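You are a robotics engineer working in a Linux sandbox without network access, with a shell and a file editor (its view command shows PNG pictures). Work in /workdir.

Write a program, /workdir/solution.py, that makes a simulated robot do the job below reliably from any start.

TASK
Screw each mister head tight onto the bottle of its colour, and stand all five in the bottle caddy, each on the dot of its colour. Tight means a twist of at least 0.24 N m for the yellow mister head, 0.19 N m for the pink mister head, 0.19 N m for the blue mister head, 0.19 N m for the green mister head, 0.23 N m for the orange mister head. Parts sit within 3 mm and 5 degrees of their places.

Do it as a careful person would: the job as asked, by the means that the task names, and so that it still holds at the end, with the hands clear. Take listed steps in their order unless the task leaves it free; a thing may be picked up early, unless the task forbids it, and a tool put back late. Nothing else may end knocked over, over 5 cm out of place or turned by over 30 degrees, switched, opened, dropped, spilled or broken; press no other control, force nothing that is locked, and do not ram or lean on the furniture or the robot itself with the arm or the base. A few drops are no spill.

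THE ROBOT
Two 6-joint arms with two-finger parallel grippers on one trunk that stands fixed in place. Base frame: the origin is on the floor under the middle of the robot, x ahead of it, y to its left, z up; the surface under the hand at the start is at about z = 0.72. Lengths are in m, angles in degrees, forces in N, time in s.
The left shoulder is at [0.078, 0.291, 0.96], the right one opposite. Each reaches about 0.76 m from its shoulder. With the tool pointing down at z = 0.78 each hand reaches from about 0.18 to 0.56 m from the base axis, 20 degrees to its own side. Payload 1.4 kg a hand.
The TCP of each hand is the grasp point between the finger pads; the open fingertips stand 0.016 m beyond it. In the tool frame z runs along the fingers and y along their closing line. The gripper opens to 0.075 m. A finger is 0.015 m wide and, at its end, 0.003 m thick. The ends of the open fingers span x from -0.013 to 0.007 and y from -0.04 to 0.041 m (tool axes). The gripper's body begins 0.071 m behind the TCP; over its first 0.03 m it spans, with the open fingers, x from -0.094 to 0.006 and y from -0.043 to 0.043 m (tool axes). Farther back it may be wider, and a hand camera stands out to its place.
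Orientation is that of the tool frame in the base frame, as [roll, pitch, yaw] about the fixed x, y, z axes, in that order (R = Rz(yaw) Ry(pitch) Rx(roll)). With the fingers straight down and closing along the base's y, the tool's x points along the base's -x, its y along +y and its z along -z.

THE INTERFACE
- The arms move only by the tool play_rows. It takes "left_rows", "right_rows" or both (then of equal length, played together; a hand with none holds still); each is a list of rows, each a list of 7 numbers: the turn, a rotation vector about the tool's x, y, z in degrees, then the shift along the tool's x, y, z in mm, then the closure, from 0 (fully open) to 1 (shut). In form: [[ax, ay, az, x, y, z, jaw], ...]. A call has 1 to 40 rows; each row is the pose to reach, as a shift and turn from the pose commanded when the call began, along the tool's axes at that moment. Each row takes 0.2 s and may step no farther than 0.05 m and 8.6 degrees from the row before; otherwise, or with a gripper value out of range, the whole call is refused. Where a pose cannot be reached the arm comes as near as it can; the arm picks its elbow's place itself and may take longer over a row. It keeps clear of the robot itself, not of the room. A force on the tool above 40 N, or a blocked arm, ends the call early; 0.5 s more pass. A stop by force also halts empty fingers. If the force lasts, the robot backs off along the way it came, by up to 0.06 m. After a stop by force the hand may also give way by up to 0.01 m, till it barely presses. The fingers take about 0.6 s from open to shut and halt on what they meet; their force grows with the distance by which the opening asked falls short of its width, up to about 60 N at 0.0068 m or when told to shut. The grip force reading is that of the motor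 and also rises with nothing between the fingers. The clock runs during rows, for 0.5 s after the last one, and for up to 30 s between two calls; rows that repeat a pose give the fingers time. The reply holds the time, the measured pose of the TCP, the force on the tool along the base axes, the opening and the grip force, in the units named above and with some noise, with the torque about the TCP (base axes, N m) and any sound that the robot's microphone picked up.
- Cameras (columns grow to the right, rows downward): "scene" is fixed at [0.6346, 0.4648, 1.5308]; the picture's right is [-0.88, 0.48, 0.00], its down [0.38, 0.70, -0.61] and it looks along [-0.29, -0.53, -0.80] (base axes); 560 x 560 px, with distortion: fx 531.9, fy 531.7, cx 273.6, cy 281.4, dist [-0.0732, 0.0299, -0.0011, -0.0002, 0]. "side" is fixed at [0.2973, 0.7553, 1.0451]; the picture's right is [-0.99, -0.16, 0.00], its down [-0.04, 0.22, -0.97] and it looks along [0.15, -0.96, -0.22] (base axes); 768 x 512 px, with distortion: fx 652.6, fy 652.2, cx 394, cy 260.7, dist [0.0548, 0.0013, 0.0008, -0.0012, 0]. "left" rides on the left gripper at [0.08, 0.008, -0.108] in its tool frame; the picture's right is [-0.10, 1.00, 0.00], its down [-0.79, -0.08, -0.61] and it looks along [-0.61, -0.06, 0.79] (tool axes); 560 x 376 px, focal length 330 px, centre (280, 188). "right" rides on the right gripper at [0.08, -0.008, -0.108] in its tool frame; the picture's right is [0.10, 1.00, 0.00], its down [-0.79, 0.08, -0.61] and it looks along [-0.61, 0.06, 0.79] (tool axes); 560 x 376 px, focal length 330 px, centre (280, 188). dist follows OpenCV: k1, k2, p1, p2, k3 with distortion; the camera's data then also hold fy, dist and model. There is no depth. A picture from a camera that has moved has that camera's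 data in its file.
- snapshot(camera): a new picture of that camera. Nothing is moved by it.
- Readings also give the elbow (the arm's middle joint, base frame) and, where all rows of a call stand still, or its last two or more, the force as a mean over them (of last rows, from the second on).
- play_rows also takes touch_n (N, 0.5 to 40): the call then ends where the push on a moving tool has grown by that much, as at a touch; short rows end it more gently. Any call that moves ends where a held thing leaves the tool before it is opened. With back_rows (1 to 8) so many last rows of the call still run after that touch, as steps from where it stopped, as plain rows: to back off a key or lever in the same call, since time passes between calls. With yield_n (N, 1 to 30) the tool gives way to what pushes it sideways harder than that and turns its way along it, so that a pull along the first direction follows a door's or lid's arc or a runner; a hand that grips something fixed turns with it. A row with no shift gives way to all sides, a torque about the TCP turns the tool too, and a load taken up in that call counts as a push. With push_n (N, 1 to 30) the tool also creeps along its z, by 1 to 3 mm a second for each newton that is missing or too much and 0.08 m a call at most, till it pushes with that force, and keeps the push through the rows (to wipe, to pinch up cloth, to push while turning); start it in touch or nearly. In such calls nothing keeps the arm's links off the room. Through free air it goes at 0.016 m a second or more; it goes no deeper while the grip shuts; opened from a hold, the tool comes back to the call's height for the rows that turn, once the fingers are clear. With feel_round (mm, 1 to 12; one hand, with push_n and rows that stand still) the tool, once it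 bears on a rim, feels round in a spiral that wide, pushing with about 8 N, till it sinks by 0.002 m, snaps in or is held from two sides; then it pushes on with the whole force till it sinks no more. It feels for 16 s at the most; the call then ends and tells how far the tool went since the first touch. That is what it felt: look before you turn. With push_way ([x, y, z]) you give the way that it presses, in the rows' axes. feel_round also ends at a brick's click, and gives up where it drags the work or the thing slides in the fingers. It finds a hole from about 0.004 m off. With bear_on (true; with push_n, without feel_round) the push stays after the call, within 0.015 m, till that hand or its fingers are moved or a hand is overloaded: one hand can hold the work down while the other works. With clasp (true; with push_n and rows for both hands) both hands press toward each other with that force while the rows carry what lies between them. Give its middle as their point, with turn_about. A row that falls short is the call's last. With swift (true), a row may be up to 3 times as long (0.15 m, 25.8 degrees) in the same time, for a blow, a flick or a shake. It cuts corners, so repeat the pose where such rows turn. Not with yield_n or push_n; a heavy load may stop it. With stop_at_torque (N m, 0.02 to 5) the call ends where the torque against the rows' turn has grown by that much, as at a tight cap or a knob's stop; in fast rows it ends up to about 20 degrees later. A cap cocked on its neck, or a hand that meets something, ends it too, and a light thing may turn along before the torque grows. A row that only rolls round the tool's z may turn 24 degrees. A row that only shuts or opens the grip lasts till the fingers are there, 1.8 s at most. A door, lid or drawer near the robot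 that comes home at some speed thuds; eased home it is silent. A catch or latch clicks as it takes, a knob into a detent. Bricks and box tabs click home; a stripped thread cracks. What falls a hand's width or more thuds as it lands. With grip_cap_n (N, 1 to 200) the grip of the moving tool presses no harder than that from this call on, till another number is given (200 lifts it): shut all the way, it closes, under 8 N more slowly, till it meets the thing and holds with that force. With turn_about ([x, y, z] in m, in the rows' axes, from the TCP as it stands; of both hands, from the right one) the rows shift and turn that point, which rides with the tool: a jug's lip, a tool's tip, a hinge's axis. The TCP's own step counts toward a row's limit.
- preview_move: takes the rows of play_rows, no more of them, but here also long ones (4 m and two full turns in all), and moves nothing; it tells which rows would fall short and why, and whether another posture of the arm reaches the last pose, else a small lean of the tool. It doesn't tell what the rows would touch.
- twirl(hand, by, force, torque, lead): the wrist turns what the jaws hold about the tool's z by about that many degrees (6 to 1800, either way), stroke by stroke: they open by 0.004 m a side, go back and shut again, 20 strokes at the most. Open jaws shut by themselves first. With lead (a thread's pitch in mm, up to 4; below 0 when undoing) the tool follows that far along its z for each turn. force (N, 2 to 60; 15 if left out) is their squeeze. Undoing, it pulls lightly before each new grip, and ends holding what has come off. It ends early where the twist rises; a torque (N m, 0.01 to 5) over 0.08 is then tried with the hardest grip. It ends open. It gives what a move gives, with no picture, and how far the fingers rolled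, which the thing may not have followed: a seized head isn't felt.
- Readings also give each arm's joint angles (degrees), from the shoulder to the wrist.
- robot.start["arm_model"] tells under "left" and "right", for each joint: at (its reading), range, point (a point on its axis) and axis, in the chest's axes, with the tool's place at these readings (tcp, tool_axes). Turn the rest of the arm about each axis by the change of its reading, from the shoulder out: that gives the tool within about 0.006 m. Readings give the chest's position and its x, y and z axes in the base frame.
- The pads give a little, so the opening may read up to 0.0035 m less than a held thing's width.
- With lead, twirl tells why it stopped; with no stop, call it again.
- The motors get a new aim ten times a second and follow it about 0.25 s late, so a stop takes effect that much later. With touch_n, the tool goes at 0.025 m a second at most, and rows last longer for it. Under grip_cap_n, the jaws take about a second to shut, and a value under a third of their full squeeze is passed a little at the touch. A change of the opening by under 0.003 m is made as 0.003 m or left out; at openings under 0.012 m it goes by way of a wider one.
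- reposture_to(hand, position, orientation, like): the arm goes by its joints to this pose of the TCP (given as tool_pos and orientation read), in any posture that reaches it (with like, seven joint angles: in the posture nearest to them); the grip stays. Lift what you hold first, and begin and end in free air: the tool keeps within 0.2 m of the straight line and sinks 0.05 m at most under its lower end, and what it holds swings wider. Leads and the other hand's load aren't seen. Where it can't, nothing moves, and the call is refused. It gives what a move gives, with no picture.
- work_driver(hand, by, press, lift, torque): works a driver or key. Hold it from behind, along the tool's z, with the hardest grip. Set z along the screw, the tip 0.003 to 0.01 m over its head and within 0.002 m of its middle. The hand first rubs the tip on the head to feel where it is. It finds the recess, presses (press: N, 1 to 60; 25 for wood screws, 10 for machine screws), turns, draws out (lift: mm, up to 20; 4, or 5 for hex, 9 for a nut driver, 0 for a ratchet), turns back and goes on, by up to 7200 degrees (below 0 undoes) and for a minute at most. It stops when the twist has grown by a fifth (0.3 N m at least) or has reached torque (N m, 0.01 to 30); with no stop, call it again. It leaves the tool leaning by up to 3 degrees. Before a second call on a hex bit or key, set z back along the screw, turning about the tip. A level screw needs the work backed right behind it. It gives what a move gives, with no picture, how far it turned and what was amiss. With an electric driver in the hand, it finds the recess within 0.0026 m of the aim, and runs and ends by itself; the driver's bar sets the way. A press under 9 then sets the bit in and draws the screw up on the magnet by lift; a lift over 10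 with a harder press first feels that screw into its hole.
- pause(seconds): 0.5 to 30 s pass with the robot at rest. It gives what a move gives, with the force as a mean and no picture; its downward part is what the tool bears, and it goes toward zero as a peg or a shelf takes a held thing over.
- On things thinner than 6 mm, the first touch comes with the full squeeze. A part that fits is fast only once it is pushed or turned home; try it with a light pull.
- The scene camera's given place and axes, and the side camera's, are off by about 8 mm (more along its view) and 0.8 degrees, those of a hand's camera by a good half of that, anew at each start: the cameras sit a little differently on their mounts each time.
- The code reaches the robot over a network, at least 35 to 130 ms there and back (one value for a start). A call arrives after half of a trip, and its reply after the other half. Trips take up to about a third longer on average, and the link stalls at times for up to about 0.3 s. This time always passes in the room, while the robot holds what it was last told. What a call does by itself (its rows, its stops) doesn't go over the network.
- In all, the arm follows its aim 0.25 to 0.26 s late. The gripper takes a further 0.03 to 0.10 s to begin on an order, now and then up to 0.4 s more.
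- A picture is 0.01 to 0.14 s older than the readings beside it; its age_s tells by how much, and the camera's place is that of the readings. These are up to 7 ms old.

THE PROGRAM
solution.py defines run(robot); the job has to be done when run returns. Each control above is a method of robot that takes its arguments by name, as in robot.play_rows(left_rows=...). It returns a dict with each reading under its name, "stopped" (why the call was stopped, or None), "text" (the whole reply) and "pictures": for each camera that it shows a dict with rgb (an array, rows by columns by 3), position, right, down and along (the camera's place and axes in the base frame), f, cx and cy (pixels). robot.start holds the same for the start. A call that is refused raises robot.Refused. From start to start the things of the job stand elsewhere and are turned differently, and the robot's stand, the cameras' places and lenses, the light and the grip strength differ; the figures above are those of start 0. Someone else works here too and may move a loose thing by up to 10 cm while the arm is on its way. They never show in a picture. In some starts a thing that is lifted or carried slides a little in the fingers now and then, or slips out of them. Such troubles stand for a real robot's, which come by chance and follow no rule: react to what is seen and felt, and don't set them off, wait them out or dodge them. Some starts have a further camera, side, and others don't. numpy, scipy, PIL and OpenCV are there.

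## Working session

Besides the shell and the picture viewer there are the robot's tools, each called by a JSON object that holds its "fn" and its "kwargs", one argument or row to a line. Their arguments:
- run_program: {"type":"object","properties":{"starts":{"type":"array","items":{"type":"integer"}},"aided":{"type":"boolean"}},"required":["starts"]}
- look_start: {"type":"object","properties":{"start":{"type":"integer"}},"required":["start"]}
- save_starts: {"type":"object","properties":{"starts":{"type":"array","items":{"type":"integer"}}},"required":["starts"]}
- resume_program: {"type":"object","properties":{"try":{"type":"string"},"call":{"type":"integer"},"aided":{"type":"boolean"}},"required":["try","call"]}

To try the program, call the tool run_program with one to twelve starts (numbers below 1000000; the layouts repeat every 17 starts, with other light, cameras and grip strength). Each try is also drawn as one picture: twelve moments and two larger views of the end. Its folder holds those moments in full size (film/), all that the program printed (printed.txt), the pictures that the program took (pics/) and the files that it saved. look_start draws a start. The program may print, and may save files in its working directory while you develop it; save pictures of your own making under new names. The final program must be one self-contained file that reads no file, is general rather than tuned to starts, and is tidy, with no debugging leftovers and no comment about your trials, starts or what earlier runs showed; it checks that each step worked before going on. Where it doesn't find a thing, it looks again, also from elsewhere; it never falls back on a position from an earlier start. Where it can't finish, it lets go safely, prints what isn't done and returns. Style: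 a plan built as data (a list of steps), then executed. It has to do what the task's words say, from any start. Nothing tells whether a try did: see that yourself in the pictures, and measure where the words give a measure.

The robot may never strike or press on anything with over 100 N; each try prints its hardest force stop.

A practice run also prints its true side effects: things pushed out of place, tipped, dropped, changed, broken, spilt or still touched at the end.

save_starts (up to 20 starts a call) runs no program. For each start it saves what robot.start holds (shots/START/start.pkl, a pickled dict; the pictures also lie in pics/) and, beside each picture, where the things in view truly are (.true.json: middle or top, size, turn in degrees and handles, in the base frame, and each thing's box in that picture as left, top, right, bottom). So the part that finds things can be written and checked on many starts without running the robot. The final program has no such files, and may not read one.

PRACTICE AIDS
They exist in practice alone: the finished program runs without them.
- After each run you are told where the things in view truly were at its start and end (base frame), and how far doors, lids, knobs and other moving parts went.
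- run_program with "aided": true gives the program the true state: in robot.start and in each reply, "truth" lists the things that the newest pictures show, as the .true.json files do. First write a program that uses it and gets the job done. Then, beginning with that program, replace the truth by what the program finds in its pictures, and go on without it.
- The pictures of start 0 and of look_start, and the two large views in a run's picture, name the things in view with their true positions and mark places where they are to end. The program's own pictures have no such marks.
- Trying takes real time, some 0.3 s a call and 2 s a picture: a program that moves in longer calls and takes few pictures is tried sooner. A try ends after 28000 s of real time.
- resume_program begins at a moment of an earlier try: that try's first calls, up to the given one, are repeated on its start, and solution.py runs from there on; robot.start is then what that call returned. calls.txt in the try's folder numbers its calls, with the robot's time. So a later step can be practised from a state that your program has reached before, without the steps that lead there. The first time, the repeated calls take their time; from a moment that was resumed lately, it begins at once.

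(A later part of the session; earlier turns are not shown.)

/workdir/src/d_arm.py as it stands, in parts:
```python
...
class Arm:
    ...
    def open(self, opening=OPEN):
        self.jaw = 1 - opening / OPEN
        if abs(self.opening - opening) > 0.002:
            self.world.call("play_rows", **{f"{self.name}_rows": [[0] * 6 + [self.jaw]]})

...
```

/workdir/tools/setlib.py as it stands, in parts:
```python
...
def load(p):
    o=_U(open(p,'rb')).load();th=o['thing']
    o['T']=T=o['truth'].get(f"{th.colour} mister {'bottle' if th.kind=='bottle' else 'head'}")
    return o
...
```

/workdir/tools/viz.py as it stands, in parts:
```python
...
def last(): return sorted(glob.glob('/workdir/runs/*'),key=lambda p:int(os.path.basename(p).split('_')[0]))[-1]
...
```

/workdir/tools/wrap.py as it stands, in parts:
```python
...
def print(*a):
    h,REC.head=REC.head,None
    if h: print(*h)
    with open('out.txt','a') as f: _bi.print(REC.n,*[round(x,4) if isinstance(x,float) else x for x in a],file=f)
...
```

{"fn": "run_program", "kwargs": {
  "starts": [931,932,933,934,935,936,937,938],
  "aided": true
}}

```text
start 931: the program ran to its end; ended at 2364 s after 1408 calls; force stops 1, the hardest at 42 N; side effects: none; picture: runs/031_start931/film.png
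truly, at the start (base frame, m): bottle caddy middle [0.387, 0.037, 0.74], turned -92.0 degrees; yellow mister bottle middle [0.342, 0.258, 0.766], turned -99.0 degrees; pink mister bottle middle [0.558, 0.131, 0.766], turned -93.0 degrees; blue mister bottle middle [0.265, 0.23, 0.766], turned -84.0 degrees; green mister bottle middle [0.538, 0.238, 0.766], turned -76.0 degrees; orange mister bottle middle [0.447, 0.239, 0.766], turned -92.0 degrees; yellow mister head middle [0.525, -0.194, 0.794], turned -83.0 degrees; pink mister head middle [0.394, -0.164, 0.794], turned 97.0 degrees; blue mister head middle [0.56, -0.143, 0.794], turned 97.0 degrees; green mister head middle [0.441, -0.205, 0.794], turned -83.0 degrees; orange mister head middle [0.477, -0.154, 0.794], turned 97.0 degrees; battery pack middle [0.418, 0.407, 0.736], turned -90.0 degrees; battery cover middle [0.414, 0.498, 0.727], turned -90.0 degrees; screen cloth middle [0.501, -0.467, 0.741], its own corners [[0.494, -0.351, 0.721], [0.483, -0.453, 0.721], [0.431, -0.604, 0.721], [0.548, -0.413, 0.747]], 26% lying open; blue arcade button middle [0.483, 0.445, 0.734], turned -90.0 degrees; red arcade button middle [0.483, 0.509, 0.734], turned -90.0 degrees
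truly, at the end (base frame, m): bottle caddy middle [0.232, 0.084, 0.74], turned -79.0 degrees; yellow mister bottle middle [0.746, -0.966, 0.029], turned 131.0 degrees; pink mister bottle middle [0.269, 0.09, 0.77], turned 15.0 degrees; blue mister bottle middle [0.279, 0.023, 0.77], turned -178.0 degrees; green mister bottle middle [0.381, -0.012, 0.766], turned 63.0 degrees; orange mister bottle middle [0.211, 0.01, 0.77], turned 12.0 degrees; yellow mister head middle [0.525, -0.194, 0.794], turned -83.0 degrees; pink mister head middle [0.28, 0.083, 0.795], turned 150.0 degrees; blue mister head middle [0.276, 0.011, 0.795], turned 75.0 degrees; green mister head middle [0.372, -0.003, 0.791], turned -44.0 degrees; orange mister head middle [0.211, 0.023, 0.795], turned -90.0 degrees; battery pack middle [0.419, 0.407, 0.736], turned -89.0 degrees; battery cover middle [0.414, 0.498, 0.727], turned -90.0 degrees; blue arcade button middle [0.483, 0.445, 0.734], turned -90.0 degrees; screen cloth middle [0.501, -0.467, 0.741], its own corners [[0.494, -0.351, 0.721], [0.483, -0.453, 0.721], [0.431, -0.604, 0.721], [0.548, -0.413, 0.747]], 26% lying open; red arcade button middle [0.483, 0.509, 0.734], turned -90.0 degrees

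start 932: the program ran to its end; ended at 1291 s after 687 calls; force stops 0; side effects: none; picture: runs/031_start932/film.png
truly, at the start (base frame, m): bottle caddy middle [0.396, 0.038, 0.74], turned -86.0 degrees; yellow mister bottle middle [0.342, 0.258, 0.766], turned -99.0 degrees; pink mister bottle middle [0.55, 0.111, 0.766], turned -77.0 degrees; blue mister bottle middle [0.25, 0.224, 0.766], turned -86.0 degrees; green mister bottle middle [0.497, 0.264, 0.766], turned -121.0 degrees; orange mister bottle middle [0.412, 0.234, 0.766], turned -90.0 degrees; yellow mister head middle [0.48, -0.195, 0.794], turned -95.0 degrees; pink mister head middle [0.359, -0.138, 0.794], turned 85.0 degrees; blue mister head middle [0.526, -0.151, 0.794], turned 85.0 degrees; green mister head middle [0.397, -0.188, 0.794], turned -95.0 degrees; orange mister head middle [0.442, -0.145, 0.794], turned 85.0 degrees; battery pack middle [0.418, 0.407, 0.736], turned -90.0 degrees; battery cover middle [0.414, 0.498, 0.727], turned -90.0 degrees; blue arcade button middle [0.483, 0.445, 0.734], turned -90.0 degrees; red arcade button middle [0.483, 0.509, 0.734], turned -90.0 degrees; screen cloth middle [0.501, -0.467, 0.741], its own corners [[0.494, -0.351, 0.721], [0.483, -0.453, 0.721], [0.431, -0.604, 0.721], [0.548, -0.413, 0.747]], 26% lying open
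truly, at the end (base frame, m): bottle caddy middle [0.396, 0.038, 0.74], turned -86.0 degrees; yellow mister bottle middle [0.425, 0.109, 0.77], turned 60.0 degrees; pink mister bottle middle [0.43, 0.04, 0.77], turned -115.0 degrees; blue mister bottle middle [0.436, -0.027, 0.77], turned -30.0 degrees; green mister bottle middle [0.357, 0.104, 0.77], turned -21.0 degrees; orange mister bottle middle [0.367, -0.032, 0.77], turned 94.0 degrees; yellow mister head middle [0.428, 0.121, 0.795], turned -104.0 degrees; pink mister head middle [0.441, 0.034, 0.795], turned 151.0 degrees; blue mister head middle [0.447, -0.033, 0.795], turned 150.0 degrees; green mister head middle [0.351, 0.115, 0.795], turned -60.0 degrees; orange mister head middle [0.355, -0.032, 0.795], turned 1.0 degrees; battery pack middle [0.418, 0.407, 0.736], turned -90.0 degrees; battery cover middle [0.414, 0.498, 0.727], turned -90.0 degrees; blue arcade button middle [0.483, 0.445, 0.734], turned -90.0 degrees; screen cloth middle [0.501, -0.467, 0.741], its own corners [[0.494, -0.351, 0.721], [0.483, -0.453, 0.721], [0.431, -0.604, 0.721], [0.548, -0.413, 0.747]], 26% lying open; red arcade button middle [0.483, 0.509, 0.734], turned -90.0 degrees

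start 933: the program ran to its end; ended at 1384 s after 752 calls; force stops 0; side effects: mi yellow head on the floor; picture: runs/031_start933/film.png
truly, at the start (base frame, m): bottle caddy middle [0.44, 0.032, 0.74], turned -91.0 degrees; yellow mister bottle middle [0.342, 0.258, 0.766], turned -99.0 degrees; pink mister bottle middle [0.558, 0.142, 0.766], turned -95.0 degrees; blue mister bottle middle [0.264, 0.264, 0.766], turned -83.0 degrees; green mister bottle middle [0.543, 0.226, 0.766], turned -89.0 degrees; orange mister bottle middle [0.436, 0.206, 0.766], turned -87.0 degrees; yellow mister head middle [0.429, -0.189, 0.794], turned -86.0 degrees; pink mister head middle [0.301, -0.15, 0.794], turned 94.0 degrees; blue mister head middle [0.468, -0.139, 0.794], turned 94.0 degrees; green mister head middle [0.346, -0.194, 0.794], turned -86.0 degrees; orange mister head middle [0.385, -0.145, 0.794], turned 94.0 degrees; drip stand middle [0.386, -0.168, 0.768], turned -86.0 degrees; battery pack middle [0.418, 0.407, 0.736], turned -90.0 degrees; battery cover middle [0.414, 0.498, 0.727], turned -90.0 degrees; blue arcade button middle [0.483, 0.445, 0.734], turned -90.0 degrees; red arcade button middle [0.483, 0.509, 0.734], turned -90.0 degrees
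truly, at the end (base frame, m): bottle caddy middle [0.44, 0.032, 0.74], turned -91.0 degrees; yellow mister bottle middle [0.29, -0.001, 0.766], turned -51.0 degrees; pink mister bottle middle [0.474, 0.031, 0.77], turned 131.0 degrees; blue mister bottle middle [0.472, -0.037, 0.77], turned -133.0 degrees; green mister bottle middle [0.406, 0.1, 0.77], turned 59.0 degrees; orange mister bottle middle [0.406, -0.037, 0.77], turned 124.0 degrees; yellow mister head middle [0.359, -0.115, 0.018], turned -41.0 degrees; pink mister head middle [0.462, 0.031, 0.795], turned 0.0 degrees; blue mister head middle [0.481, -0.046, 0.795], turned 135.0 degrees; green mister head middle [0.4, 0.089, 0.795], turned 60.0 degrees; orange mister head middle [0.412, -0.048, 0.795], turned 120.0 degrees; battery pack middle [0.418, 0.407, 0.736], turned -90.0 degrees; battery cover middle [0.414, 0.498, 0.727], turned -90.0 degrees; blue arcade button middle [0.483, 0.445, 0.734], turned -90.0 degrees; red arcade button middle [0.483, 0.509, 0.734], turned -90.0 degrees; white arcade button middle [0.513, 0.385, 0.734], turned -90.0 degrees

start 934: the program ran to its end; ended at 1285 s after 702 calls; force stops 0; side effects: none; picture: runs/031_start934/film.png
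truly, at the start (base frame, m): bottle caddy middle [0.463, 0.032, 0.74], turned -86.0 degrees; yellow mister bottle middle [0.342, 0.258, 0.766], turned -99.0 degrees; pink mister bottle middle [0.564, 0.192, 0.766], turned -88.0 degrees; blue mister bottle middle [0.258, 0.219, 0.766], turned -82.0 degrees; green mister bottle middle [0.487, 0.258, 0.766], turned -99.0 degrees; orange mister bottle middle [0.414, 0.208, 0.766], turned -81.0 degrees; yellow mister head middle [0.371, -0.185, 0.794], turned -93.0 degrees; pink mister head middle [0.247, -0.133, 0.794], turned 87.0 degrees; blue mister head middle [0.415, -0.141, 0.794], turned 87.0 degrees; green mister head middle [0.287, -0.181, 0.794], turned -93.0 degrees; orange mister head middle [0.331, -0.137, 0.794], turned 87.0 degrees; drip stand middle [0.33, -0.16, 0.768], turned -93.0 degrees; screen cloth middle [0.501, -0.467, 0.741], its own corners [[0.494, -0.351, 0.721], [0.483, -0.453, 0.721], [0.431, -0.604, 0.721], [0.548, -0.413, 0.747]], 26% lying open; battery pack middle [0.418, 0.407, 0.736], turned -90.0 degrees; white arcade button middle [0.513, 0.385, 0.734], turned -90.0 degrees; blue arcade button middle [0.483, 0.445, 0.734], turned -90.0 degrees
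truly, at the end (base frame, m): bottle caddy middle [0.463, 0.032, 0.74], turned -86.0 degrees; yellow mister bottle middle [0.492, 0.103, 0.77], turned 15.0 degrees; pink mister bottle middle [0.497, 0.033, 0.77], turned -145.0 degrees; blue mister bottle middle [0.501, -0.034, 0.77], turned -143.0 degrees; green mister bottle middle [0.424, 0.097, 0.77], turned 153.0 degrees; orange mister bottle middle [0.434, -0.039, 0.77], turned -137.0 degrees; yellow mister head middle [0.505, 0.103, 0.795], turned -180.0 degrees; pink mister head middle [0.509, 0.03, 0.795], turned 165.0 degrees; blue mister head middle [0.498, -0.046, 0.795], turned 75.0 degrees; green mister head middle [0.418, 0.086, 0.795], turned 60.0 degrees; orange mister head middle [0.44, -0.05, 0.795], turned 120.0 degrees; battery pack middle [0.418, 0.407, 0.736], turned -90.0 degrees; battery cover middle [0.414, 0.498, 0.727], turned -90.0 degrees; blue arcade button middle [0.483, 0.445, 0.734], turned -90.0 degrees; drip stand middle [0.33, -0.16, 0.768], turned -93.0 degrees; red arcade button middle [0.483, 0.509, 0.734], turned -90.0 degrees

start 935: the program ran to its end; ended at 1419 s after 753 calls; force stops 0; side effects: none; picture: runs/031_start935/film.png
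truly, at the start (base frame, m): bottle caddy middle [0.396, 0.046, 0.74], turned -99.0 degrees; yellow mister bottle middle [0.342, 0.258, 0.766], turned -99.0 degrees; pink mister bottle middle [0.544, 0.097, 0.766], turned -114.0 degrees; blue mister bottle middle [0.257, 0.256, 0.766], turned -94.0 degrees; green mister bottle middle [0.544, 0.228, 0.766], turned -100.0 degrees; orange mister bottle middle [0.428, 0.247, 0.766], turned -102.0 degrees; yellow mister head middle [0.435, -0.18, 0.794], turned -90.0 degrees; pink mister head middle [0.31, -0.132, 0.794], turned 90.0 degrees; blue mister head middle [0.478, -0.133, 0.794], turned 90.0 degrees; green mister head middle [0.351, -0.179, 0.794], turned -90.0 degrees; orange mister head middle [0.394, -0.133, 0.794], turned 90.0 degrees; screen cloth middle [0.501, -0.467, 0.741], its own corners [[0.494, -0.351, 0.721], [0.483, -0.453, 0.721], [0.431, -0.604, 0.721], [0.548, -0.413, 0.747]], 26% lying open; battery pack middle [0.418, 0.407, 0.736], turned -90.0 degrees; drip stand middle [0.394, -0.156, 0.768], turned -90.0 degrees; white arcade button middle [0.513, 0.385, 0.734], turned -90.0 degrees; blue arcade button middle [0.483, 0.445, 0.734], turned -90.0 degrees
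truly, at the end (base frame, m): bottle caddy middle [0.399, 0.047, 0.74], turned -99.0 degrees; yellow mister bottle middle [0.444, 0.109, 0.77], turned 18.0 degrees; pink mister bottle middle [0.434, 0.042, 0.77], turned 74.0 degrees; blue mister bottle middle [0.423, -0.025, 0.77], turned -152.0 degrees; green mister bottle middle [0.376, 0.119, 0.77], turned 44.0 degrees; orange mister bottle middle [0.355, -0.016, 0.77], turned 179.0 degrees; yellow mister head middle [0.45, 0.12, 0.795], turned -120.0 degrees; pink mister head middle [0.445, 0.036, 0.795], turned 150.0 degrees; blue mister head middle [0.432, -0.034, 0.795], turned 135.0 degrees; green mister head middle [0.363, 0.122, 0.795], turned -15.0 degrees; orange mister head middle [0.359, -0.028, 0.795], turned 105.0 degrees; battery pack middle [0.418, 0.407, 0.736], turned -90.0 degrees; battery cover middle [0.414, 0.498, 0.727], turned -90.0 degrees; blue arcade button middle [0.483, 0.445, 0.734], turned -90.0 degrees; screen cloth middle [0.501, -0.467, 0.741], its own corners [[0.494, -0.351, 0.721], [0.483, -0.453, 0.721], [0.431, -0.604, 0.721], [0.548, -0.413, 0.747]], 26% lying open; red arcade button middle [0.483, 0.509, 0.734], turned -90.0 degrees

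start 936: the program ran to its end; ended at 1378 s after 732 calls; force stops 0; side effects: none; picture: runs/031_start936/film.png
truly, at the start (base frame, m): bottle caddy middle [0.438, 0.045, 0.74], turned -89.0 degrees; yellow mister bottle middle [0.342, 0.258, 0.766], turned -99.0 degrees; pink mister bottle middle [0.57, 0.211, 0.766], turned -99.0 degrees; blue mister bottle middle [0.263, 0.213, 0.766], turned -67.0 degrees; green mister bottle middle [0.487, 0.258, 0.766], turned -99.0 degrees; orange mister bottle middle [0.414, 0.208, 0.766], turned -81.0 degrees; yellow mister head middle [0.487, -0.189, 0.794], turned -79.0 degrees; pink mister head middle [0.354, -0.168, 0.794], turned 101.0 degrees; blue mister head middle [0.519, -0.135, 0.794], turned 101.0 degrees; green mister head middle [0.404, -0.205, 0.794], turned -79.0 degrees; orange mister head middle [0.437, -0.151, 0.794], turned 101.0 degrees; screen cloth middle [0.501, -0.467, 0.741], its own corners [[0.494, -0.351, 0.721], [0.483, -0.453, 0.721], [0.431, -0.604, 0.721], [0.548, -0.413, 0.747]], 26% lying open; battery pack middle [0.418, 0.407, 0.736], turned -90.0 degrees; white arcade button middle [0.513, 0.385, 0.734], turned -90.0 degrees; blue arcade button middle [0.483, 0.445, 0.734], turned -90.0 degrees; battery cover middle [0.414, 0.498, 0.727], turned -90.0 degrees
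truly, at the end (base frame, m): bottle caddy middle [0.438, 0.045, 0.74], turned -89.0 degrees; yellow mister bottle middle [0.471, 0.114, 0.77], turned 64.0 degrees; pink mister bottle middle [0.473, 0.045, 0.77], turned 76.0 degrees; blue mister bottle middle [0.473, -0.023, 0.77], turned -57.0 degrees; green mister bottle middle [0.404, 0.114, 0.77], turned 109.0 degrees; orange mister bottle middle [0.406, -0.024, 0.77], turned 5.0 degrees; yellow mister head middle [0.477, 0.125, 0.795], turned -120.0 degrees; pink mister head middle [0.485, 0.042, 0.795], turned 165.0 degrees; blue mister head middle [0.484, -0.029, 0.795], turned 150.0 degrees; green mister head middle [0.398, 0.103, 0.795], turned 60.0 degrees; orange mister head middle [0.397, -0.015, 0.795], turned -45.0 degrees; battery pack middle [0.418, 0.407, 0.736], turned -90.0 degrees; battery cover middle [0.414, 0.498, 0.727], turned -90.0 degrees; blue arcade button middle [0.483, 0.445, 0.734], turned -90.0 degrees; screen cloth middle [0.501, -0.467, 0.741], its own corners [[0.494, -0.351, 0.721], [0.483, -0.453, 0.721], [0.431, -0.604, 0.721], [0.548, -0.413, 0.747]], 26% lying open; red arcade button middle [0.483, 0.509, 0.734], turned -90.0 degrees

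start 937: the program ran to its end; ended at 1120 s after 618 calls; force stops 0; side effects: none; picture: runs/031_start937/film.png
truly, at the start (base frame, m): bottle caddy middle [0.381, 0.044, 0.74], turned -99.0 degrees; yellow mister bottle middle [0.342, 0.258, 0.766], turned -99.0 degrees; pink mister bottle middle [0.574, 0.098, 0.766], turned -96.0 degrees; blue mister bottle middle [0.257, 0.232, 0.766], turned -72.0 degrees; green mister bottle middle [0.548, 0.183, 0.766], turned -69.0 degrees; orange mister bottle middle [0.413, 0.207, 0.766], turned -90.0 degrees; yellow mister head middle [0.495, -0.178, 0.794], turned -80.0 degrees; pink mister head middle [0.363, -0.153, 0.794], turned 100.0 degrees; blue mister head middle [0.528, -0.125, 0.794], turned 100.0 degrees; green mister head middle [0.412, -0.192, 0.794], turned -80.0 degrees; orange mister head middle [0.446, -0.139, 0.794], turned 100.0 degrees; battery pack middle [0.418, 0.407, 0.736], turned -90.0 degrees; battery cover middle [0.414, 0.498, 0.727], turned -90.0 degrees; blue arcade button middle [0.483, 0.445, 0.734], turned -90.0 degrees; red arcade button middle [0.483, 0.509, 0.734], turned -90.0 degrees; screen cloth middle [0.501, -0.467, 0.741], its own corners [[0.494, -0.351, 0.721], [0.483, -0.453, 0.721], [0.431, -0.604, 0.721], [0.548, -0.413, 0.747]], 26% lying open
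truly, at the end (base frame, m): bottle caddy middle [0.381, 0.044, 0.74], turned -99.0 degrees; yellow mister bottle middle [0.426, 0.105, 0.77], turned 53.0 degrees; pink mister bottle middle [0.414, 0.038, 0.77], turned -143.0 degrees; blue mister bottle middle [0.404, -0.028, 0.77], turned 137.0 degrees; green mister bottle middle [0.487, 0.079, 0.749], turned -11.0 degrees; orange mister bottle middle [0.338, -0.02, 0.77], turned 98.0 degrees; yellow mister head middle [0.432, 0.116, 0.795], turned -120.0 degrees; pink mister head middle [0.425, 0.032, 0.795], turned 150.0 degrees; blue mister head middle [0.413, -0.037, 0.795], turned 135.0 degrees; green mister head middle [0.412, -0.192, 0.794], turned -80.0 degrees; orange mister head middle [0.325, -0.02, 0.795], turned 0.0 degrees; battery pack middle [0.418, 0.407, 0.736], turned -90.0 degrees; battery cover middle [0.414, 0.498, 0.727], turned -90.0 degrees; blue arcade button middle [0.483, 0.445, 0.734], turned -90.0 degrees; red arcade button middle [0.483, 0.509, 0.734], turned -90.0 degrees; screen cloth middle [0.501, -0.467, 0.741], its own corners [[0.494, -0.351, 0.721], [0.483, -0.453, 0.721], [0.431, -0.604, 0.721], [0.548, -0.413, 0.747]], 26% lying open

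start 938: the program ran to its end; ended at 1623 s after 1198 calls; force stops 0; side effects: none; picture: runs/031_start938/film.png
truly, at the start (base frame, m): bottle caddy middle [0.39, 0.032, 0.74], turned -68.0 degrees; yellow mister bottle middle [0.342, 0.258, 0.766], turned -99.0 degrees; pink mister bottle middle [0.574, 0.24, 0.766], turned -67.0 degrees; blue mister bottle middle [0.258, 0.233, 0.766], turned -89.0 degrees; green mister bottle middle [0.487, 0.258, 0.766], turned -99.0 degrees; orange mister bottle middle [0.414, 0.208, 0.766], turned -81.0 degrees; yellow mister head middle [0.521, -0.203, 0.794], turned -94.0 degrees; pink mister head middle [0.398, -0.148, 0.794], turned 86.0 degrees; blue mister head middle [0.566, -0.159, 0.794], turned 86.0 degrees; green mister head middle [0.437, -0.197, 0.794], turned -94.0 degrees; orange mister head middle [0.482, -0.153, 0.794], turned 86.0 degrees; screen cloth middle [0.501, -0.467, 0.741], its own corners [[0.494, -0.351, 0.721], [0.483, -0.453, 0.721], [0.431, -0.604, 0.721], [0.548, -0.413, 0.747]], 26% lying open; battery pack middle [0.418, 0.407, 0.736], turned -90.0 degrees; drip stand middle [0.481, -0.177, 0.768], turned -94.0 degrees; white arcade button middle [0.513, 0.385, 0.734], turned -90.0 degrees; screen spray middle [0.653, -0.45, 0.771], turned -90.0 degrees
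truly, at the end (base frame, m): bottle caddy middle [0.39, 0.032, 0.74], turned -68.0 degrees; yellow mister bottle middle [0.397, 0.107, 0.77], turned -89.0 degrees; pink mister bottle middle [0.422, 0.045, 0.77], turned -78.0 degrees; blue mister bottle middle [0.447, -0.019, 0.77], turned 146.0 degrees; green mister bottle middle [0.334, 0.082, 0.77], turned -135.0 degrees; orange mister bottle middle [0.383, -0.043, 0.77], turned 143.0 degrees; yellow mister head middle [0.404, 0.118, 0.795], turned -120.0 degrees; pink mister head middle [0.431, 0.054, 0.795], turned -135.0 degrees; blue mister head middle [0.456, -0.028, 0.795], turned 136.0 degrees; green mister head middle [0.345, 0.076, 0.795], turned 150.0 degrees; orange mister head middle [0.392, -0.052, 0.795], turned 136.0 degrees; battery pack middle [0.418, 0.407, 0.736], turned -90.0 degrees; battery cover middle [0.414, 0.498, 0.727], turned -90.0 degrees; blue arcade button middle [0.483, 0.445, 0.734], turned -90.0 degrees; screen cloth middle [0.501, -0.467, 0.741], its own corners [[0.494, -0.351, 0.721], [0.483, -0.453, 0.721], [0.431, -0.604, 0.721], [0.548, -0.413, 0.747]], 26% lying open; white arcade button middle [0.513, 0.385, 0.734], turned -90.0 degrees
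```

```bash
cd /workdir; for s in 931 933 937 938; do echo "== $s"; grep -E "INJECT|felt|stopped|^[0-9]+ [a-z]|Not done" runs/031_start$s/out.txt | grep -v "^[0-9]* survey" | cut -c1-130 | awk '{k=$0; sub(/^[0-9]+ /,"",k); if (k!=p) print; p=k}' | head -42; done; grep -h felt runs/031_start93[2456]/out.txt | tr '\n' ';'
```

```text
== 931
39    INJECT drop of the yellow bottle row 0
41 bring bottle: the yellow bottle slipped out of the left hand
89    felt 0.0564 0.056
109    felt 0.0546 0.031
127    felt 0.0387 0.031
131 bring bottle: the yellow bottle slipped out of the left hand
205 find parts: the yellow bottle was not found
283 find parts: the yellow bottle given up
314 bring bottle: the pink bottle is not where it was
361    felt 0.0309 0.031
425    stopped: stopped in row 3 (right hand): the torque grew by the amount asked; the commanded pose is now the measured one
455 stand in caddy: the caddy is not where it was
568    stopped: stopped in row 3 (right hand): the torque grew by the amount asked; the commanded pose is now the measured one
655    stopped: stopped in row 12 (right hand): the torque grew by the amount asked; the commanded pose is now the measured on
718 stand in caddy: the green mister could not be lined up with the caddy
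813    stopped: stopped in row 3 (right hand): the force on the tool passed its limit at 42 N (the readings are from after the
813 stand in caddy: the right arm was stopped: stopped in row 3 (right hand): the force on the tool passed its limit at 42 N (the 
858 stand in caddy: the green mister could not be lined up with the caddy
951    INJECT drop of the orange head row 2
953 seat head: the orange head slipped out of the right hand
1003    felt 0.0033 0.0035
1063    stopped: stopped in row 3 (right hand): the torque grew by the amount asked; the commanded pose is now the measured one
1093 find parts: the yellow bottle given up
1143 stand in caddy: the green mister could not be lined up with the caddy
1408 Not done: the yellow head is not screwed tight onto its bottle.
1408 Not done: the yellow mister does not stand on its dot.
1408 Not done: the green mister does not stand on its dot.
1408 calls 1408 real 1845 cpu 279
== 933
57    INJECT drop of the yellow head row 10
59 seat head: the yellow head slipped out of the right hand
138 find parts: the yellow head was not found
214 find parts: the yellow head given up
221    INJECT drop of the pink bottle row 7
223 bring bottle: the pink bottle slipped out of the left hand
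275    felt 0.0307 0.031
352    stopped: stopped in row 3 (right hand): the torque grew by the amount asked; the commanded pose is now the measured one
581    stopped: stopped in row 4 (right hand): the torque grew by the amount asked; the commanded pose is now the measured one
717    stopped: stopped in row 3 (right hand): the torque grew by the amount asked; the commanded pose is now the measured one
749 find parts: the yellow head given up
752 Not done: the yellow head is not screwed tight onto its bottle.
752 Not done: the yellow mister does not stand on its dot.
752 calls 752 real 1095 cpu 167
== 937
90    stopped: stopped in row 12 (right hand): the torque grew by the amount asked; the commanded pose is now the measured on
165    INJECT drop of the pink head row 1
167 seat head: the pink head slipped out of the right hand
256    stopped: stopped in row 13 (right hand): the torque grew by the amount asked; the commanded pose is now the measured on
288    INJECT drop of the blue bottle row 0
290 bring bottle: the blue bottle slipped out of the left hand
344    felt 0.0289 0.031
421    stopped: stopped in row 3 (right hand): the torque grew by the amount asked; the commanded pose is now the measured one
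457    stopped: stopped in row 5 (left hand): the held thing left the tool; the commanded pose is now the measured one
457 bring bottle: the green bottle slipped out of the left hand
503 bring bottle: no way to carry the green bottle was found
583    stopped: stopped in row 3 (right hand): the torque grew by the amount asked; the commanded pose is now the measured one
615 bring bottle: no way to carry the green bottle was found
618 Not done: the green head is not screwed tight onto its bottle.
618 Not done: the green mister does not stand on its dot.
618 calls 618 real 982 cpu 189
== 938
55    INJECT drop of the yellow head row 1
57 seat head: the yellow head slipped out of the right hand
156    stopped: stopped in row 12 (right hand): the torque grew by the amount asked; the commanded pose is now the measured on
302    INJECT drop of the blue bottle row 1
304 bring bottle: the blue bottle slipped out of the left hand
357    felt 0.0304 0.031
429    stopped: stopped in row 3 (right hand): the torque grew by the amount asked; the commanded pose is now the measured one
517    stopped: stopped in row 12 (right hand): the torque grew by the amount asked; the commanded pose is now the measured on
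659 bring bottle: the orange bottle could not be grasped
1170    stopped: stopped in row 13 (right hand): the torque grew by the amount asked; the commanded pose is now the measured on
1198 calls 1198 real 1270 cpu 147
395    felt 0.0302 0.03;414    felt 0.0036 0.0035;581    felt 0.0291 0.031;199    felt 0.0297 0.031;214    felt 0.0297 0.031;627    felt 0.0032 0.0035;184    felt 0.0296 0.031;284    felt 0.0038 0.0035;444    felt 0.0307 0.031;464    felt 0.0296 0.031;123    felt 0.0 0.0035;135    felt 0.0 0.0035;521    felt 0.0289 0.031;538    felt 0.0312 0.031;632    felt 0.019 0.018;
```

```bash
cd /workdir; cat > /tmp/tr.py <<'E'
import pickle,sys,numpy as np
f=open(f'/workdir/runs/{sys.argv[1]}/rec.pkl','rb');st=pickle.load(f);names=sys.argv[2].split(',');lo,hi=map(int,sys.argv[3:5]) if sys.argv[3:] else (0,9999)
n=0;last={}
while True:
    try: nm,k,r=pickle.load(f)
    except EOFError: break
    n+=1
    for x in r.get('truth') or []:
        if x['name'] in names:
            c=np.array(x['centre'])
            if x['name'] not in last or np.linalg.norm(c-last[x['name']])>.006:
                if lo<=n<=hi: print(n,nm,[a[:-5] for a in k if 'rows' in a],x['name'],x['centre'],x.get('tilt'),x.get('turn'), *( [np.round(r[a[:-5]+'_tool_pos'],3) for a in k if 'rows' in a]))
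                last[x['name']]=c
E
python /tmp/tr.py 031_start931 "bottle caddy"; echo; python /tmp/tr.py 031_start938 "orange mister bottle" 0 1130 | head -20;  awk '$1>=575 && $1<=700' runs/031_start938/out.txt | cut -c1-150 | head -40
```

```text
1 play_rows ['right'] bottle caddy [0.387, 0.037, 0.74] 0 None [ 0.25  -0.401  0.98 ]
103 play_rows ['left'] bottle caddy [0.381, 0.021, 0.741] 1 None [ 0.298 -0.071  0.755]
111 play_rows ['left'] bottle caddy [0.358, 0.037, 0.74] 0 None [0.255 0.01  0.756]
121 play_rows ['left'] bottle caddy [0.362, 0.016, 0.775] 20 None [ 0.281 -0.074  0.754]
123 play_rows ['left'] bottle caddy [0.359, 0.025, 0.74] 0 None [ 0.269 -0.055  0.74 ]
127 play_rows ['left'] bottle caddy [0.355, 0.02, 0.74] 0 None [ 0.277 -0.068  0.748]
128 play_rows ['left'] bottle caddy [0.328, 0.033, 0.754] 12 None [ 0.276 -0.068  0.748]
129 play_rows ['left'] bottle caddy [0.326, 0.033, 0.793] 12 None [ 0.275 -0.067  0.791]
130 play_rows ['left'] bottle caddy [0.272, 0.039, 0.791] 20 None [ 0.261 -0.074  0.82 ]
131 play_rows ['left'] bottle caddy [0.242, 0.019, 0.74] 0 None [ 0.256 -0.098  0.85 ]
294 play_rows ['left'] bottle caddy [0.232, 0.083, 0.74] 0 None [ 0.256 -0.078  0.797]

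1 play_rows ['right'] orange mister bottle [0.414, 0.208, 0.766] 0 None [ 0.251 -0.4    0.98 ]
1109 play_rows ['left'] orange mister bottle [0.414, 0.208, 0.808] 0 None [0.412 0.207 0.843]
1110 play_rows ['left'] orange mister bottle [0.337, 0.091, 0.943] 0 None [0.336 0.095 0.985]
1111 play_rows ['left'] orange mister bottle [0.252, 0.002, 0.805] 0 None [0.253 0.006 0.847]
1113 play_rows ['left'] orange mister bottle [0.252, 0.002, 0.769] 1 None [0.254 0.006 0.81 ]
595    grasp l or-b d[0.1 0.1 -0. ] tilt 0.0 e[-1. 2.3 -0.2] T0
617    grasp l or-b d[-0.2 -0.1 -0. ] tilt 0.0 e[-1.2 2.2 -0.2] T0
639    grasp l or-b d[-0. -0.4 -0. ] tilt 0.0 e[-1.2 1.8 -0.2] T0
659 bring bottle: the orange bottle could not be grasped
661 ## 26 bring_bottle orange t 1052.8
661    grasp l or-b d[-0.2 0.4 -0. ] tilt 0.0 e[-1.4 2.2 -0.2] T0
683    grasp l or-b d[0.2 0.2 -0. ] tilt 0.0 e[-1.2 2.4 -0.2] T0
```

```bash
cd /workdir; awk '$1>=540 && $1<=1115' runs/031_start938/out.txt | cut -c1-140 | head -40; python - <<'E'
import pickle,numpy as np
f=open('/workdir/runs/031_start938/rec.pkl','rb');st=pickle.load(f)
n=0
while n<620:
    nm,k,r=pickle.load(f);n+=1
    if 594<=n<=617 and nm!='snapshot':
        rows=k.get('left_rows')
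        print(n,len(rows) if rows else 'R',np.round(rows[-1],1) if rows else '',{a:b for a,b in k.items() if 'rows' not in a},r['left_gripper_width'],r['left_grip_force'],r['left_tool_pos'],r['stopped'])
E
```

```text
542    line_up rl -c d[2.2 0.6 0. ] e[2.8 1.4 -0. ] | bl-m UNSEEN | gr-m* d[-0.1 -0. 0.4] tilt 0.2 e[0.4 0.6 0.4] e[-0.1 0.8 -0.4] T0
546    stand_in_caddy rl -c d[-2.1 -0.5 -0. ] e[0.7 0.9 -0. ] | bl-m UNSEEN | gr-m d[0.3 0.2 0. ] tilt 0.0 e[-0.3 0.7 -0.2] e[-0.9 0.8 -1. ]
546    vec -0.16 -0.56 1.0 -0.31
546    off dot 0.0006
551 ## 26 bring_bottle orange t 945.9
551    grasp l or-b d[-1.6 1.5 -0. ] tilt 0.0 e[-1.5 1.3 -0.2] T0
573    grasp l or-b d[0.4 0.9 -0. ] tilt 0.0 e[-1.1 2.2 -0.2] T0
595    grasp l or-b d[0.1 0.1 -0. ] tilt 0.0 e[-1. 2.3 -0.2] T0
617    grasp l or-b d[-0.2 -0.1 -0. ] tilt 0.0 e[-1.2 2.2 -0.2] T0
639    grasp l or-b d[-0. -0.4 -0. ] tilt 0.0 e[-1.2 1.8 -0.2] T0
659 bring bottle: the orange bottle could not be grasped
661 ## 26 bring_bottle orange t 1052.8
661    grasp l or-b d[-0.2 0.4 -0. ] tilt 0.0 e[-1.4 2.2 -0.2] T0
683    grasp l or-b d[0.2 0.2 -0. ] tilt 0.0 e[-1.2 2.4 -0.2] T0
705    grasp l or-b d[-0. -0. -0.] tilt 0.0 e[-1.2 2.4 -0.2] T0
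727    grasp l or-b d[0. -0.2 -0. ] tilt 0.0 e[-1.2 2.2 -0.2] T0
749    grasp l or-b d[-0.2 0.3 -0. ] tilt 0.0 e[-1.4 2.5 -0.2] T0
769 bring bottle: the orange bottle could not be grasped
771 ## 26 bring_bottle orange t 1152.4
771    grasp l or-b d[0.1 -0.1 -0. ] tilt 0.0 e[-1.3 2.3 -0.2] T0
793    grasp l or-b d[-0.2 -0.5 -0. ] tilt 0.0 e[-1.5 1.9 -0.2] T0
815    grasp l or-b d[0.3 0.5 -0. ] tilt 0.0 e[-1.2 2.4 -0.2] T0
837    grasp l or-b d[-0. -0.1 -0. ] tilt 0.0 e[-1.2 2.3 -0.2] T0
859    grasp l or-b d[0.2 0.1 -0. ] tilt 0.0 e[-1.1 2.3 -0.2] T0
879 bring bottle: the orange bottle could not be grasped
881 ## 26 bring_bottle orange t 1251.6
881    grasp l or-b d[-0.1 -0.3 -0. ] tilt 0.0 e[-1.2 2. -0.2] T0
903    grasp l or-b d[0.1 0.3 -0. ] tilt 0.0 e[-1. 2.4 -0.2] T0
925    grasp l or-b d[-0. -0. -0.] tilt 0.0 e[-1.1 2.4 -0.2] T0
947    grasp l or-b d[-0.2 -0.2 -0. ] tilt 0.0 e[-1.3 2.2 -0.2] T0
969    grasp l or-b d[-0.4 0.3 -0. ] tilt 0.0 e[-1.6 2.4 -0.2] T0
989 bring bottle: the orange bottle could not be grasped
991 ## 26 bring_bottle orange t 1350.9
991    grasp l or-b d[0.3 -0.2 -0. ] tilt 0.0 e[-1.3 2.3 -0.2] T0
1013    grasp l or-b d[0.1 -0. -0. ] tilt 0.0 e[-1.2 2.2 -0.2] T0
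1035    grasp l or-b d[-0.1 -0.1 -0. ] tilt 0.0 e[-1.3 2.2 -0.2] T0
1057    grasp l or-b d[0. 0. -0.] tilt 0.0 e[-1.3 2.2 -0.2] T0
1079    grasp l or-b d[0.1 0. -0. ] tilt 0.0 e[-1.2 2.2 -0.2] T0
1099 bring bottle: the orange bottle could not be grasped
1101 ## 31 inspect None t 1450.9
594 17 [ -58.3  -13.2  -79.  -164.2   49.    94.6    0.2] {} 0.0602 0.1 [0.2195, 0.2428, 0.8828] None
596 13 [-36.2  -7.4 -48.1 -96.8  38.4  64.4   0.2] {'touch_n': 18} 0.0602 0.0 [0.2195, 0.2428, 0.8828] None
597 20 [ -58.3  -12.5  -77.8 -143.2   88.6  126.7    0.2] {'touch_n': 18} 0.0602 0.1 [0.2195, 0.2428, 0.8828] None
598 18 [-19.5  -3.8 -25.9 -46.3  30.9  42.8   0.2] {} 0.0602 0.0 [0.2195, 0.2428, 0.8828] None
599 22 [-39.   -8.  -51.8 -94.2  60.4  84.9   0.2] {} 0.0602 0.0 [0.2195, 0.2428, 0.8828] None
600 26 [ -58.3  -12.5  -77.8 -143.2   88.6  126.7    0.2] {} 0.0602 0.0 [0.2195, 0.2428, 0.8828] None
601 18 [-19.5  -3.8 -25.9 -46.3  30.9  42.8   0.2] {} 0.0602 0.0 [0.2195, 0.2428, 0.8828] None
602 22 [-39.   -8.  -51.8 -94.2  60.4  84.9   0.2] {} 0.0602 0.0 [0.2195, 0.2428, 0.8828] None
603 26 [ -58.3  -12.5  -77.8 -143.2   88.6  126.7    0.2] {} 0.0602 0.1 [0.2195, 0.2428, 0.8828] None
604 18 [-19.5  -3.8 -25.9 -46.3  30.9  42.8   0.2] {} 0.0602 0.0 [0.2195, 0.2428, 0.8828] None
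605 22 [-39.   -8.  -51.8 -94.2  60.4  84.9   0.2] {} 0.0602 0.1 [0.2195, 0.2428, 0.8828] None
606 26 [ -58.3  -12.5  -77.8 -143.2   88.6  126.7    0.2] {} 0.0602 0.0 [0.2195, 0.2428, 0.8828] None
607 18 [-19.5  -3.8 -25.9 -46.3  30.9  42.8   0.2] {} 0.0602 0.0 [0.2195, 0.2428, 0.8828] None
608 22 [-39.   -8.  -51.8 -94.2  60.4  84.9   0.2] {} 0.0602 0.0 [0.2195, 0.2428, 0.8828] None
609 26 [ -58.3  -12.5  -77.8 -143.2   88.6  126.7    0.2] {} 0.0602 0.1 [0.2195, 0.2428, 0.8828] None
610 18 [-19.5  -3.8 -25.9 -46.3  30.9  42.8   0.2] {} 0.0602 0.0 [0.2195, 0.2428, 0.8828] None
611 22 [-39.   -8.  -51.8 -94.2  60.4  84.9   0.2] {} 0.0602 0.0 [0.2195, 0.2428, 0.8828] None
612 26 [ -58.3  -12.5  -77.8 -143.2   88.6  126.7    0.2] {} 0.0602 0.0 [0.2195, 0.2428, 0.8828] None
613 2 [0. 0. 0. 0. 0. 0. 1.] {'grip_cap_n': 40} 0.0 15.3 [0.2196, 0.2429, 0.883] None
614 1 [0.  0.  0.  0.  0.  0.  0.2] {} 0.0602 0.0 [0.2196, 0.243, 0.883] None
615 15 [ -58.3  -12.4  -78.  -164.2   49.6   94.6    0.2] {} 0.0602 0.0 [0.2196, 0.243, 0.883] None
616 17 [ -58.3  -12.4  -78.  -164.2   49.6   94.6    0.2] {} 0.0602 0.0 [0.2196, 0.243, 0.883] None
```

```bash
cd /workdir; python - <<'E'
import pickle,numpy as np
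f=open('/workdir/runs/031_start938/rec.pkl','rb');st=pickle.load(f)
n=0
while n<1106:
    nm,k,r=pickle.load(f);n+=1
    if (536<=n<=553 or 1099<=n) and nm!='snapshot':
        key=[a for a in k if 'rows' in a][0];rows=k[key]
        print(n,key[0],len(rows),np.round(rows[-1]).astype(int),'L',r['left_tool_pos'],r['left_joint angles'],'R',r['right_tool_pos'],[l[:230] for l in r['text'].split('\n') if not any(l.startswith(x) for x in('left_','right_','t:','chest','left','right'))][:2])
    if n==550: T=r['text']
print(T[:1500])
E
```

```text
536 r 2 [ 0  0  0  0 -2 -2  1] L [0.2172, 0.2425, 0.8818] [-25.4, -10.0, 0.0, 150.6, 46.9, 35.4, -39.5] R [0.3329, 0.0793, 0.8922] []
539 r 6 [ 0  0  0  0  0 41  1] L [0.2171, 0.2425, 0.8818] [-25.4, -10.0, 0.0, 150.6, 46.9, 35.4, -39.5] R [0.3312, 0.0797, 0.8521] []
540 r 3 [0 0 0 1 0 5 1] L [0.2171, 0.2425, 0.8817] [-25.4, -10.0, 0.0, 150.6, 46.9, 35.4, -39.5] R [0.3321, 0.0791, 0.8471] []
543 r 1 [0 0 0 0 0 0 0] L [0.2171, 0.2425, 0.8817] [-25.4, -10.0, 0.0, 150.6, 46.9, 35.4, -39.5] R [0.3319, 0.0798, 0.8467] []
544 r 6 [  0   0   0  -1   1 -55   0] L [0.2171, 0.2425, 0.8818] [-25.4, -10.0, 0.0, 150.6, 46.9, 35.4, -39.5] R [0.3326, 0.0783, 0.8983] []
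547 r 13 [  1  -1  78 220 231 -70   0] L [0.2171, 0.2424, 0.8818] [-25.4, -10.0, 0.0, 150.6, 46.9, 35.3, -39.5] R [0.3935, -0.2369, 0.9662] []
548 r 13 [  0  -1  72 200  77 -13   0] L [0.2171, 0.2424, 0.8818] [-25.4, -10.0, 0.0, 150.6, 46.9, 35.3, -39.5] R [0.2494, -0.3953, 0.9803] []
549 l 15 [ -59   -3  -65 -165   55   97    0] L [0.2194, 0.2422, 0.8832] [-24.8, -9.3, 0.0, 149.7, 47.0, 35.8, -37.4] R [0.2494, -0.3951, 0.9803] []
550 l 1 [0 0 0 0 0 0 0] L [0.2194, 0.2422, 0.8832] [-24.8, -9.3, 0.0, 149.7, 47.0, 35.8, -37.5] R [0.2494, -0.3951, 0.9803] []
552 l 13 [-36  -1 -38 -97  39  64   0] L [0.2194, 0.2422, 0.8832] [-24.8, -9.3, 0.0, 149.7, 47.0, 35.8, -37.5] R [0.2494, -0.3951, 0.9803] []
553 l 20 [ -58   -3  -61 -142   90  126    0] L [0.2194, 0.2422, 0.8832] [-24.8, -9.3, 0.0, 149.7, 47.0, 35.8, -37.5] R [0.2494, -0.3951, 0.9803] []
1099 l 15 [ -58   -4  -62 -165   49   93    0] L [0.2193, 0.2426, 0.8823] [-24.8, -9.1, 0.0, 149.7, 46.7, 36.0, -37.0] R [0.2495, -0.3949, 0.9804] []
1100 l 1 [0 0 0 0 0 0 0] L [0.2193, 0.2426, 0.8823] [-24.8, -9.1, 0.0, 149.7, 46.7, 36.0, -37.0] R [0.2495, -0.3949, 0.9804] []
1101 l 8 [  -4   15    5 -112  -31  103    0] L [0.3434, 0.1473, 0.8881] [8.3, 14.5, 0.0, 118.7, 35.4, 46.8, -6.5] R [0.2494, -0.395, 0.9804] []
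1103 l 12 [ -42   12  -18  120   77 -246    0] L [0.2474, 0.3993, 0.9777] [-23.6, -3.1, 0.0, 108.4, 76.3, 89.3, -24.3] R [0.2495, -0.3949, 0.9804] []
1104 l 12 [  -1    0  -59 -168 -185  123    0] L [0.4069, 0.2075, 0.8587] [8.4, 29.0, 0.0, 96.4, 56.5, 89.7, 65.8] R [0.2495, -0.3949, 0.9804] []
1105 l 1 [0 0 0 0 0 0 0] L [0.4081, 0.2079, 0.8585] [8.2, 29.1, 0.0, 96.2, 56.4, 89.6, 65.8] R [0.2495, -0.3949, 0.9804] []
t: 955.9
left_tool_pos: [0.2194, 0.2422, 0.8832]
left_orientation: [-129.0, 22.8, -177.9]
left_contact_force: [0.0, 0.6, 0.5]
left_mean force: [0.1, -0.05, 0.24]
left_moment: [0.04, -0.01, -0.02]
left_gripper_width: 0.0598
left_grip_force: 0.1
left_joint angles: [-24.8, -9.3, 0.0, 149.7, 47.0, 35.8, -37.5]
left_elbow: [0.0389, 0.2901, 1.2211]
right_tool_pos: [0.2494, -0.3951, 0.9803]
right_orientation: [178.5, -0.6, 177.0]
right_contact_force: [0.5, 0.5, -0.1]
right_mean force: [0.18, -0.09, 0.05]
right_moment: [0.01, 0.0, -0.02]
right_gripper_width: 0.042
right_grip_force: 0.0
right_joint angles: [-23.4, -3.2, 0.0, 107.8, 76.5, 88.8, -20.5]
right_elbow: [0.065, -0.3019, 1.224]
left joints allow a turn about the tool's z of: [80.0, 0.0]
chest position: [0.0, 0.0, 0.96]
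chest axes: [[1.0, 0.0, 0.0], [0.0, 1.0, 0.0], [0.0, 0.0, 1.0]]
```

```bash
cd /workdir; python - <<'E'
import pickle,numpy as np
f=open('/workdir/runs/031_start938/rec.pkl','rb');st=pickle.load(f)
n=0
while n<553:
    nm,k,r=pickle.load(f);n+=1
    if n in(549,552): print(n,[l[:400] for l in r['text'].split('\n') if not any(l.startswith(x) for x in('left_','right_','t:','chest'))]);print([a for a in r if a not in st])
    if n==549: print(np.round(k['left_rows'],1)[:6])
print([(j['at'],j['range']) for j in st['arm_model']['left']['joints']] if 'joints' in st['arm_model']['left'] else st['arm_model']['left'])
E
grep -n "def solve_joints" -B32 -A26 src/a_geometry.py | sed -n 1,75p
```

```text
549 ["left hand out of reach, approached as far as the arm can: row 1 (row 1: the arm would meet the robot's body; short by 0.007 m and 6.0 degrees)", "left joints allow a turn about the tool's z of: [80.0, 0.0]"]
['left hand out of reach, approached as far as the arm can', "left joints allow a turn about the tool's z of"]
[[ -2.4   3.8  -5.9  -7.6   3.3  -1.5   0. ]
 [ -5.4   7.1 -11.7 -16.3   6.7  -2.    0. ]
 [ -8.8   9.9 -17.4 -26.1  10.3  -1.2   0. ]
 [-12.7  12.2 -22.8 -36.7  14.    1.    0. ]
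 [-17.   13.8 -28.1 -48.1  17.8   4.7   0. ]
 [-21.6  14.8 -33.2 -60.1  21.8   9.8   0. ]]
552 ["left hand out of reach, approached as far as the arm can: row 1 (row 1: the arm would meet the robot's body; short by 0.009 m and 4.0 degrees)", "left joints allow a turn about the tool's z of: [80.0, 0.0]"]
['left hand out of reach, approached as far as the arm can', "left joints allow a turn about the tool's z of"]
{'at': [32.55, 18.42, 0.0, 85.04, 76.34, 90.21, 32.33], 'range': [[-148.0, 173.0], [-88.0, 118.0], [0.0, 0.0], [2.0, 175.0], [-88.0, 88.0], [2.0, 178.0], [-118.0, 118.0]], 'point': [[0.06, 0.3, -0.0409], [0.0768, 0.2892, 0.0], [0.0768, 0.2892, 0.0], [0.1471, 0.2443, 0.2505], [0.3598, 0.1086, 0.2518], [0.3933, 0.0873, 0.1779], [0.3602, 0.1086, 0.1425]], 'axis': [[0.0, 0.0, -1.0], [0.5381, 0.8429, 0.0], [0.0, 0.0, 0.0], [0.5381, 0.8429, 0.0], [0.5381, 0.8429, 0.0], [0.8429, -0.5381, 0.0034], [-0.0049, -0.0013, 1.0]], 'slides': [False, False, False, False, False, False, False], 'tcp': [0.3168, 0.1089, 0.0113], 'tool_axes': [[-1.0, 0.0039, -0.0049], [0.0039, 1.0, 0.0013], [0.0049, 0.0013, -1.0]]}
79-
80-
81-def wrap(degrees):
82-    return (degrees + 180) % 360 - 180
83-
84-
85-def standing(xy, yaw=0.0, z=TABLE):
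86-    return shift(xy[0], xy[1], z) @ turn(Z, yaw)
87-
88-
89-def pointing(heading, pitch=0.0):
90-    """Tool orientation: fingers down, then pitched forward toward the heading."""
91-    return turn(Z, heading) @ turn(Y, -np.asarray(pitch, float)) @ DOWN
92-
93-
94-def scatter(dice, count, reach, degrees):
95-    """Random poses, with about that much shift and turn along each axis."""
96-    poses = shift(*dice.normal(0, reach, (3, count)))
97-    poses[:, :3, :3] = Rotation.from_rotvec(dice.normal(0, degrees, (count, 3)), degrees=True).as_matrix()
98-    return poses
99-
100-
101-def link_poses(side, joints):
102-    """Upper arm, forearm, wrist and tool for joint angles of shape (..., 6); side is 1 on the left."""
103-    q = np.moveaxis(joints, -1, 0)
104-    upper = shift(0.06, 0.3 * side, 0.96) @ turn(Z, -side * q[0]) @ shift(x=0.02) @ turn(Y, q[1])
105-    fore = upper @ shift(z=0.264) @ turn(Y, q[2] - 90)
106-    wrist = fore @ shift(0.245, 0, 0.06) @ turn(Y, q[3] - 90)
107-    hand = wrist @ shift(z=-0.074) @ turn(X, side * (q[4] - 90)) @ turn(Z, side * q[5])
108-    return upper, fore, wrist, hand @ DOWN @ shift(0.044, 0, 0.1663)
109-
110-
111:def solve_joints(side, tool):
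112-    """Joint angles for tool poses; beyond its reach the arm comes out straight, which is out of range."""
113-    hand = tool @ shift(-0.044, 0, -0.1663) @ DOWN
114-    x, y, z = np.moveaxis(hand[..., :3, 3] - [0.06, 0.3 * side, 0.96], -1, 0)
115-    swing = np.arctan2(y, x)
116-    m = turn(Z, -np.degrees(swing)) @ hand
117-    pitch = np.arctan2(m[..., 0, 2], m[..., 2, 2])
118-    out, up = np.hypot(x, y) - 0.02 + 0.074 * np.sin(pitch), z + 0.074 * np.cos(pitch)
119-    span, upper, fore = np.hypot(out, up), 0.264, math.hypot(0.245, 0.06)
120-    lift = np.arccos(np.clip((span**2 + upper**2 - fore**2) / (2 * upper * span), -1, 1))
121-    bend = np.arccos(np.clip((span**2 - upper**2 - fore**2) / (2 * upper * fore), -1, 1))
122-    shoulder, elbow = np.arctan2(out, up) - lift, bend + math.atan2(0.06, 0.245)
123-    lean, roll = np.arcsin(np.clip(m[..., 1, 2], -1, 1)), np.arctan2(m[..., 1, 0], m[..., 1, 1])
124-    return np.degrees(np.stack([-side * swing, shoulder, elbow, pitch - shoulder - elbow + np.pi,
125-                                np.pi / 2 - side * lean, side * roll], -1))
126-
127-
128-def joint_margin(joints):
129-    return np.minimum(joints - JOINT_MIN, JOINT_MAX - joints).min(-1)
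130-
131-
```

```bash
cd /workdir; ls runs/*/rec.pkl | wc -l; du -ch runs/*/rec.pkl | tail -1; nproc; time (for f in runs/*/rec.pkl; do c=$(grep -a -c "would meet the robot" $f); [ "$c" != 0 ] && echo -n "$(dirname $f | cut -d/ -f2):$c "; done); true
```

```text
134
16G	total
2
015_start0:4 016_start103:6 016_start104:8 016_start105:2 016_start106:8 016_start107:6 017_start109:8 017_start110:4 017_start111:2 017_start112:4 017_start113:8 017_start114:8 017_start115:6 017_start116:6 017_start117:10 017_start118:8 018_start111:6 018_start201:8 018_start202:8 018_start203:8 018_start204:6 018_start205:6 018_start206:8 018_start207:8 018_start208:6 018_start209:4 018_start211:8 019_start301:2 019_start303:2 019_start304:4 019_start305:2 019_start306:4 019_start307:10 019_start308:2 019_start310:2 020_start401:4 020_start402:8 020_start403:8 020_start404:8 020_start405:8 020_start406:8 020_start407:8 020_start408:6 021_start501:4 021_start502:10 021_start503:2 021_start504:6 021_start505:8 021_start506:6 021_start507:6 021_start508:10 021_start509:8 021_start510:8 021_start511:6 021_start512:10 022_start602:4 022_start603:2 022_start604:6 022_start606:2 022_start607:2 022_start608:6 023_start701:6 023_start702:4 023_start704:6 023_start705:6 023_start706:6 023_start707:6 023_start708:6 023_start709:16 023_start710:10 023_start711:6 023_start712:2 024_start801:10 024_start802:4 024_start803:6 024_start806:8 024_start807:4 024_start808:12 024_start809:2 024_start810:6 026_start901:6 026_start902:8 026_start903:4 026_start904:28 026_start905:10 026_start906:4 026_start908:2 026_start909:6 026_start910:50 027_start904:4 027_start910:10 027_start911:4 027_start912:26 027_start913:64 027_start914:6 027_start915:10 029_start921:10 029_start922:8 029_start923:2 029_start925:10 029_start926:6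 031_start931:66 031_start932:8 031_start933:2 031_start934:8 031_start935:8 031_start936:24 031_start937:6 031_start938:956 
real	0m23.054s
user	0m5.059s
sys	0m7.753s
```

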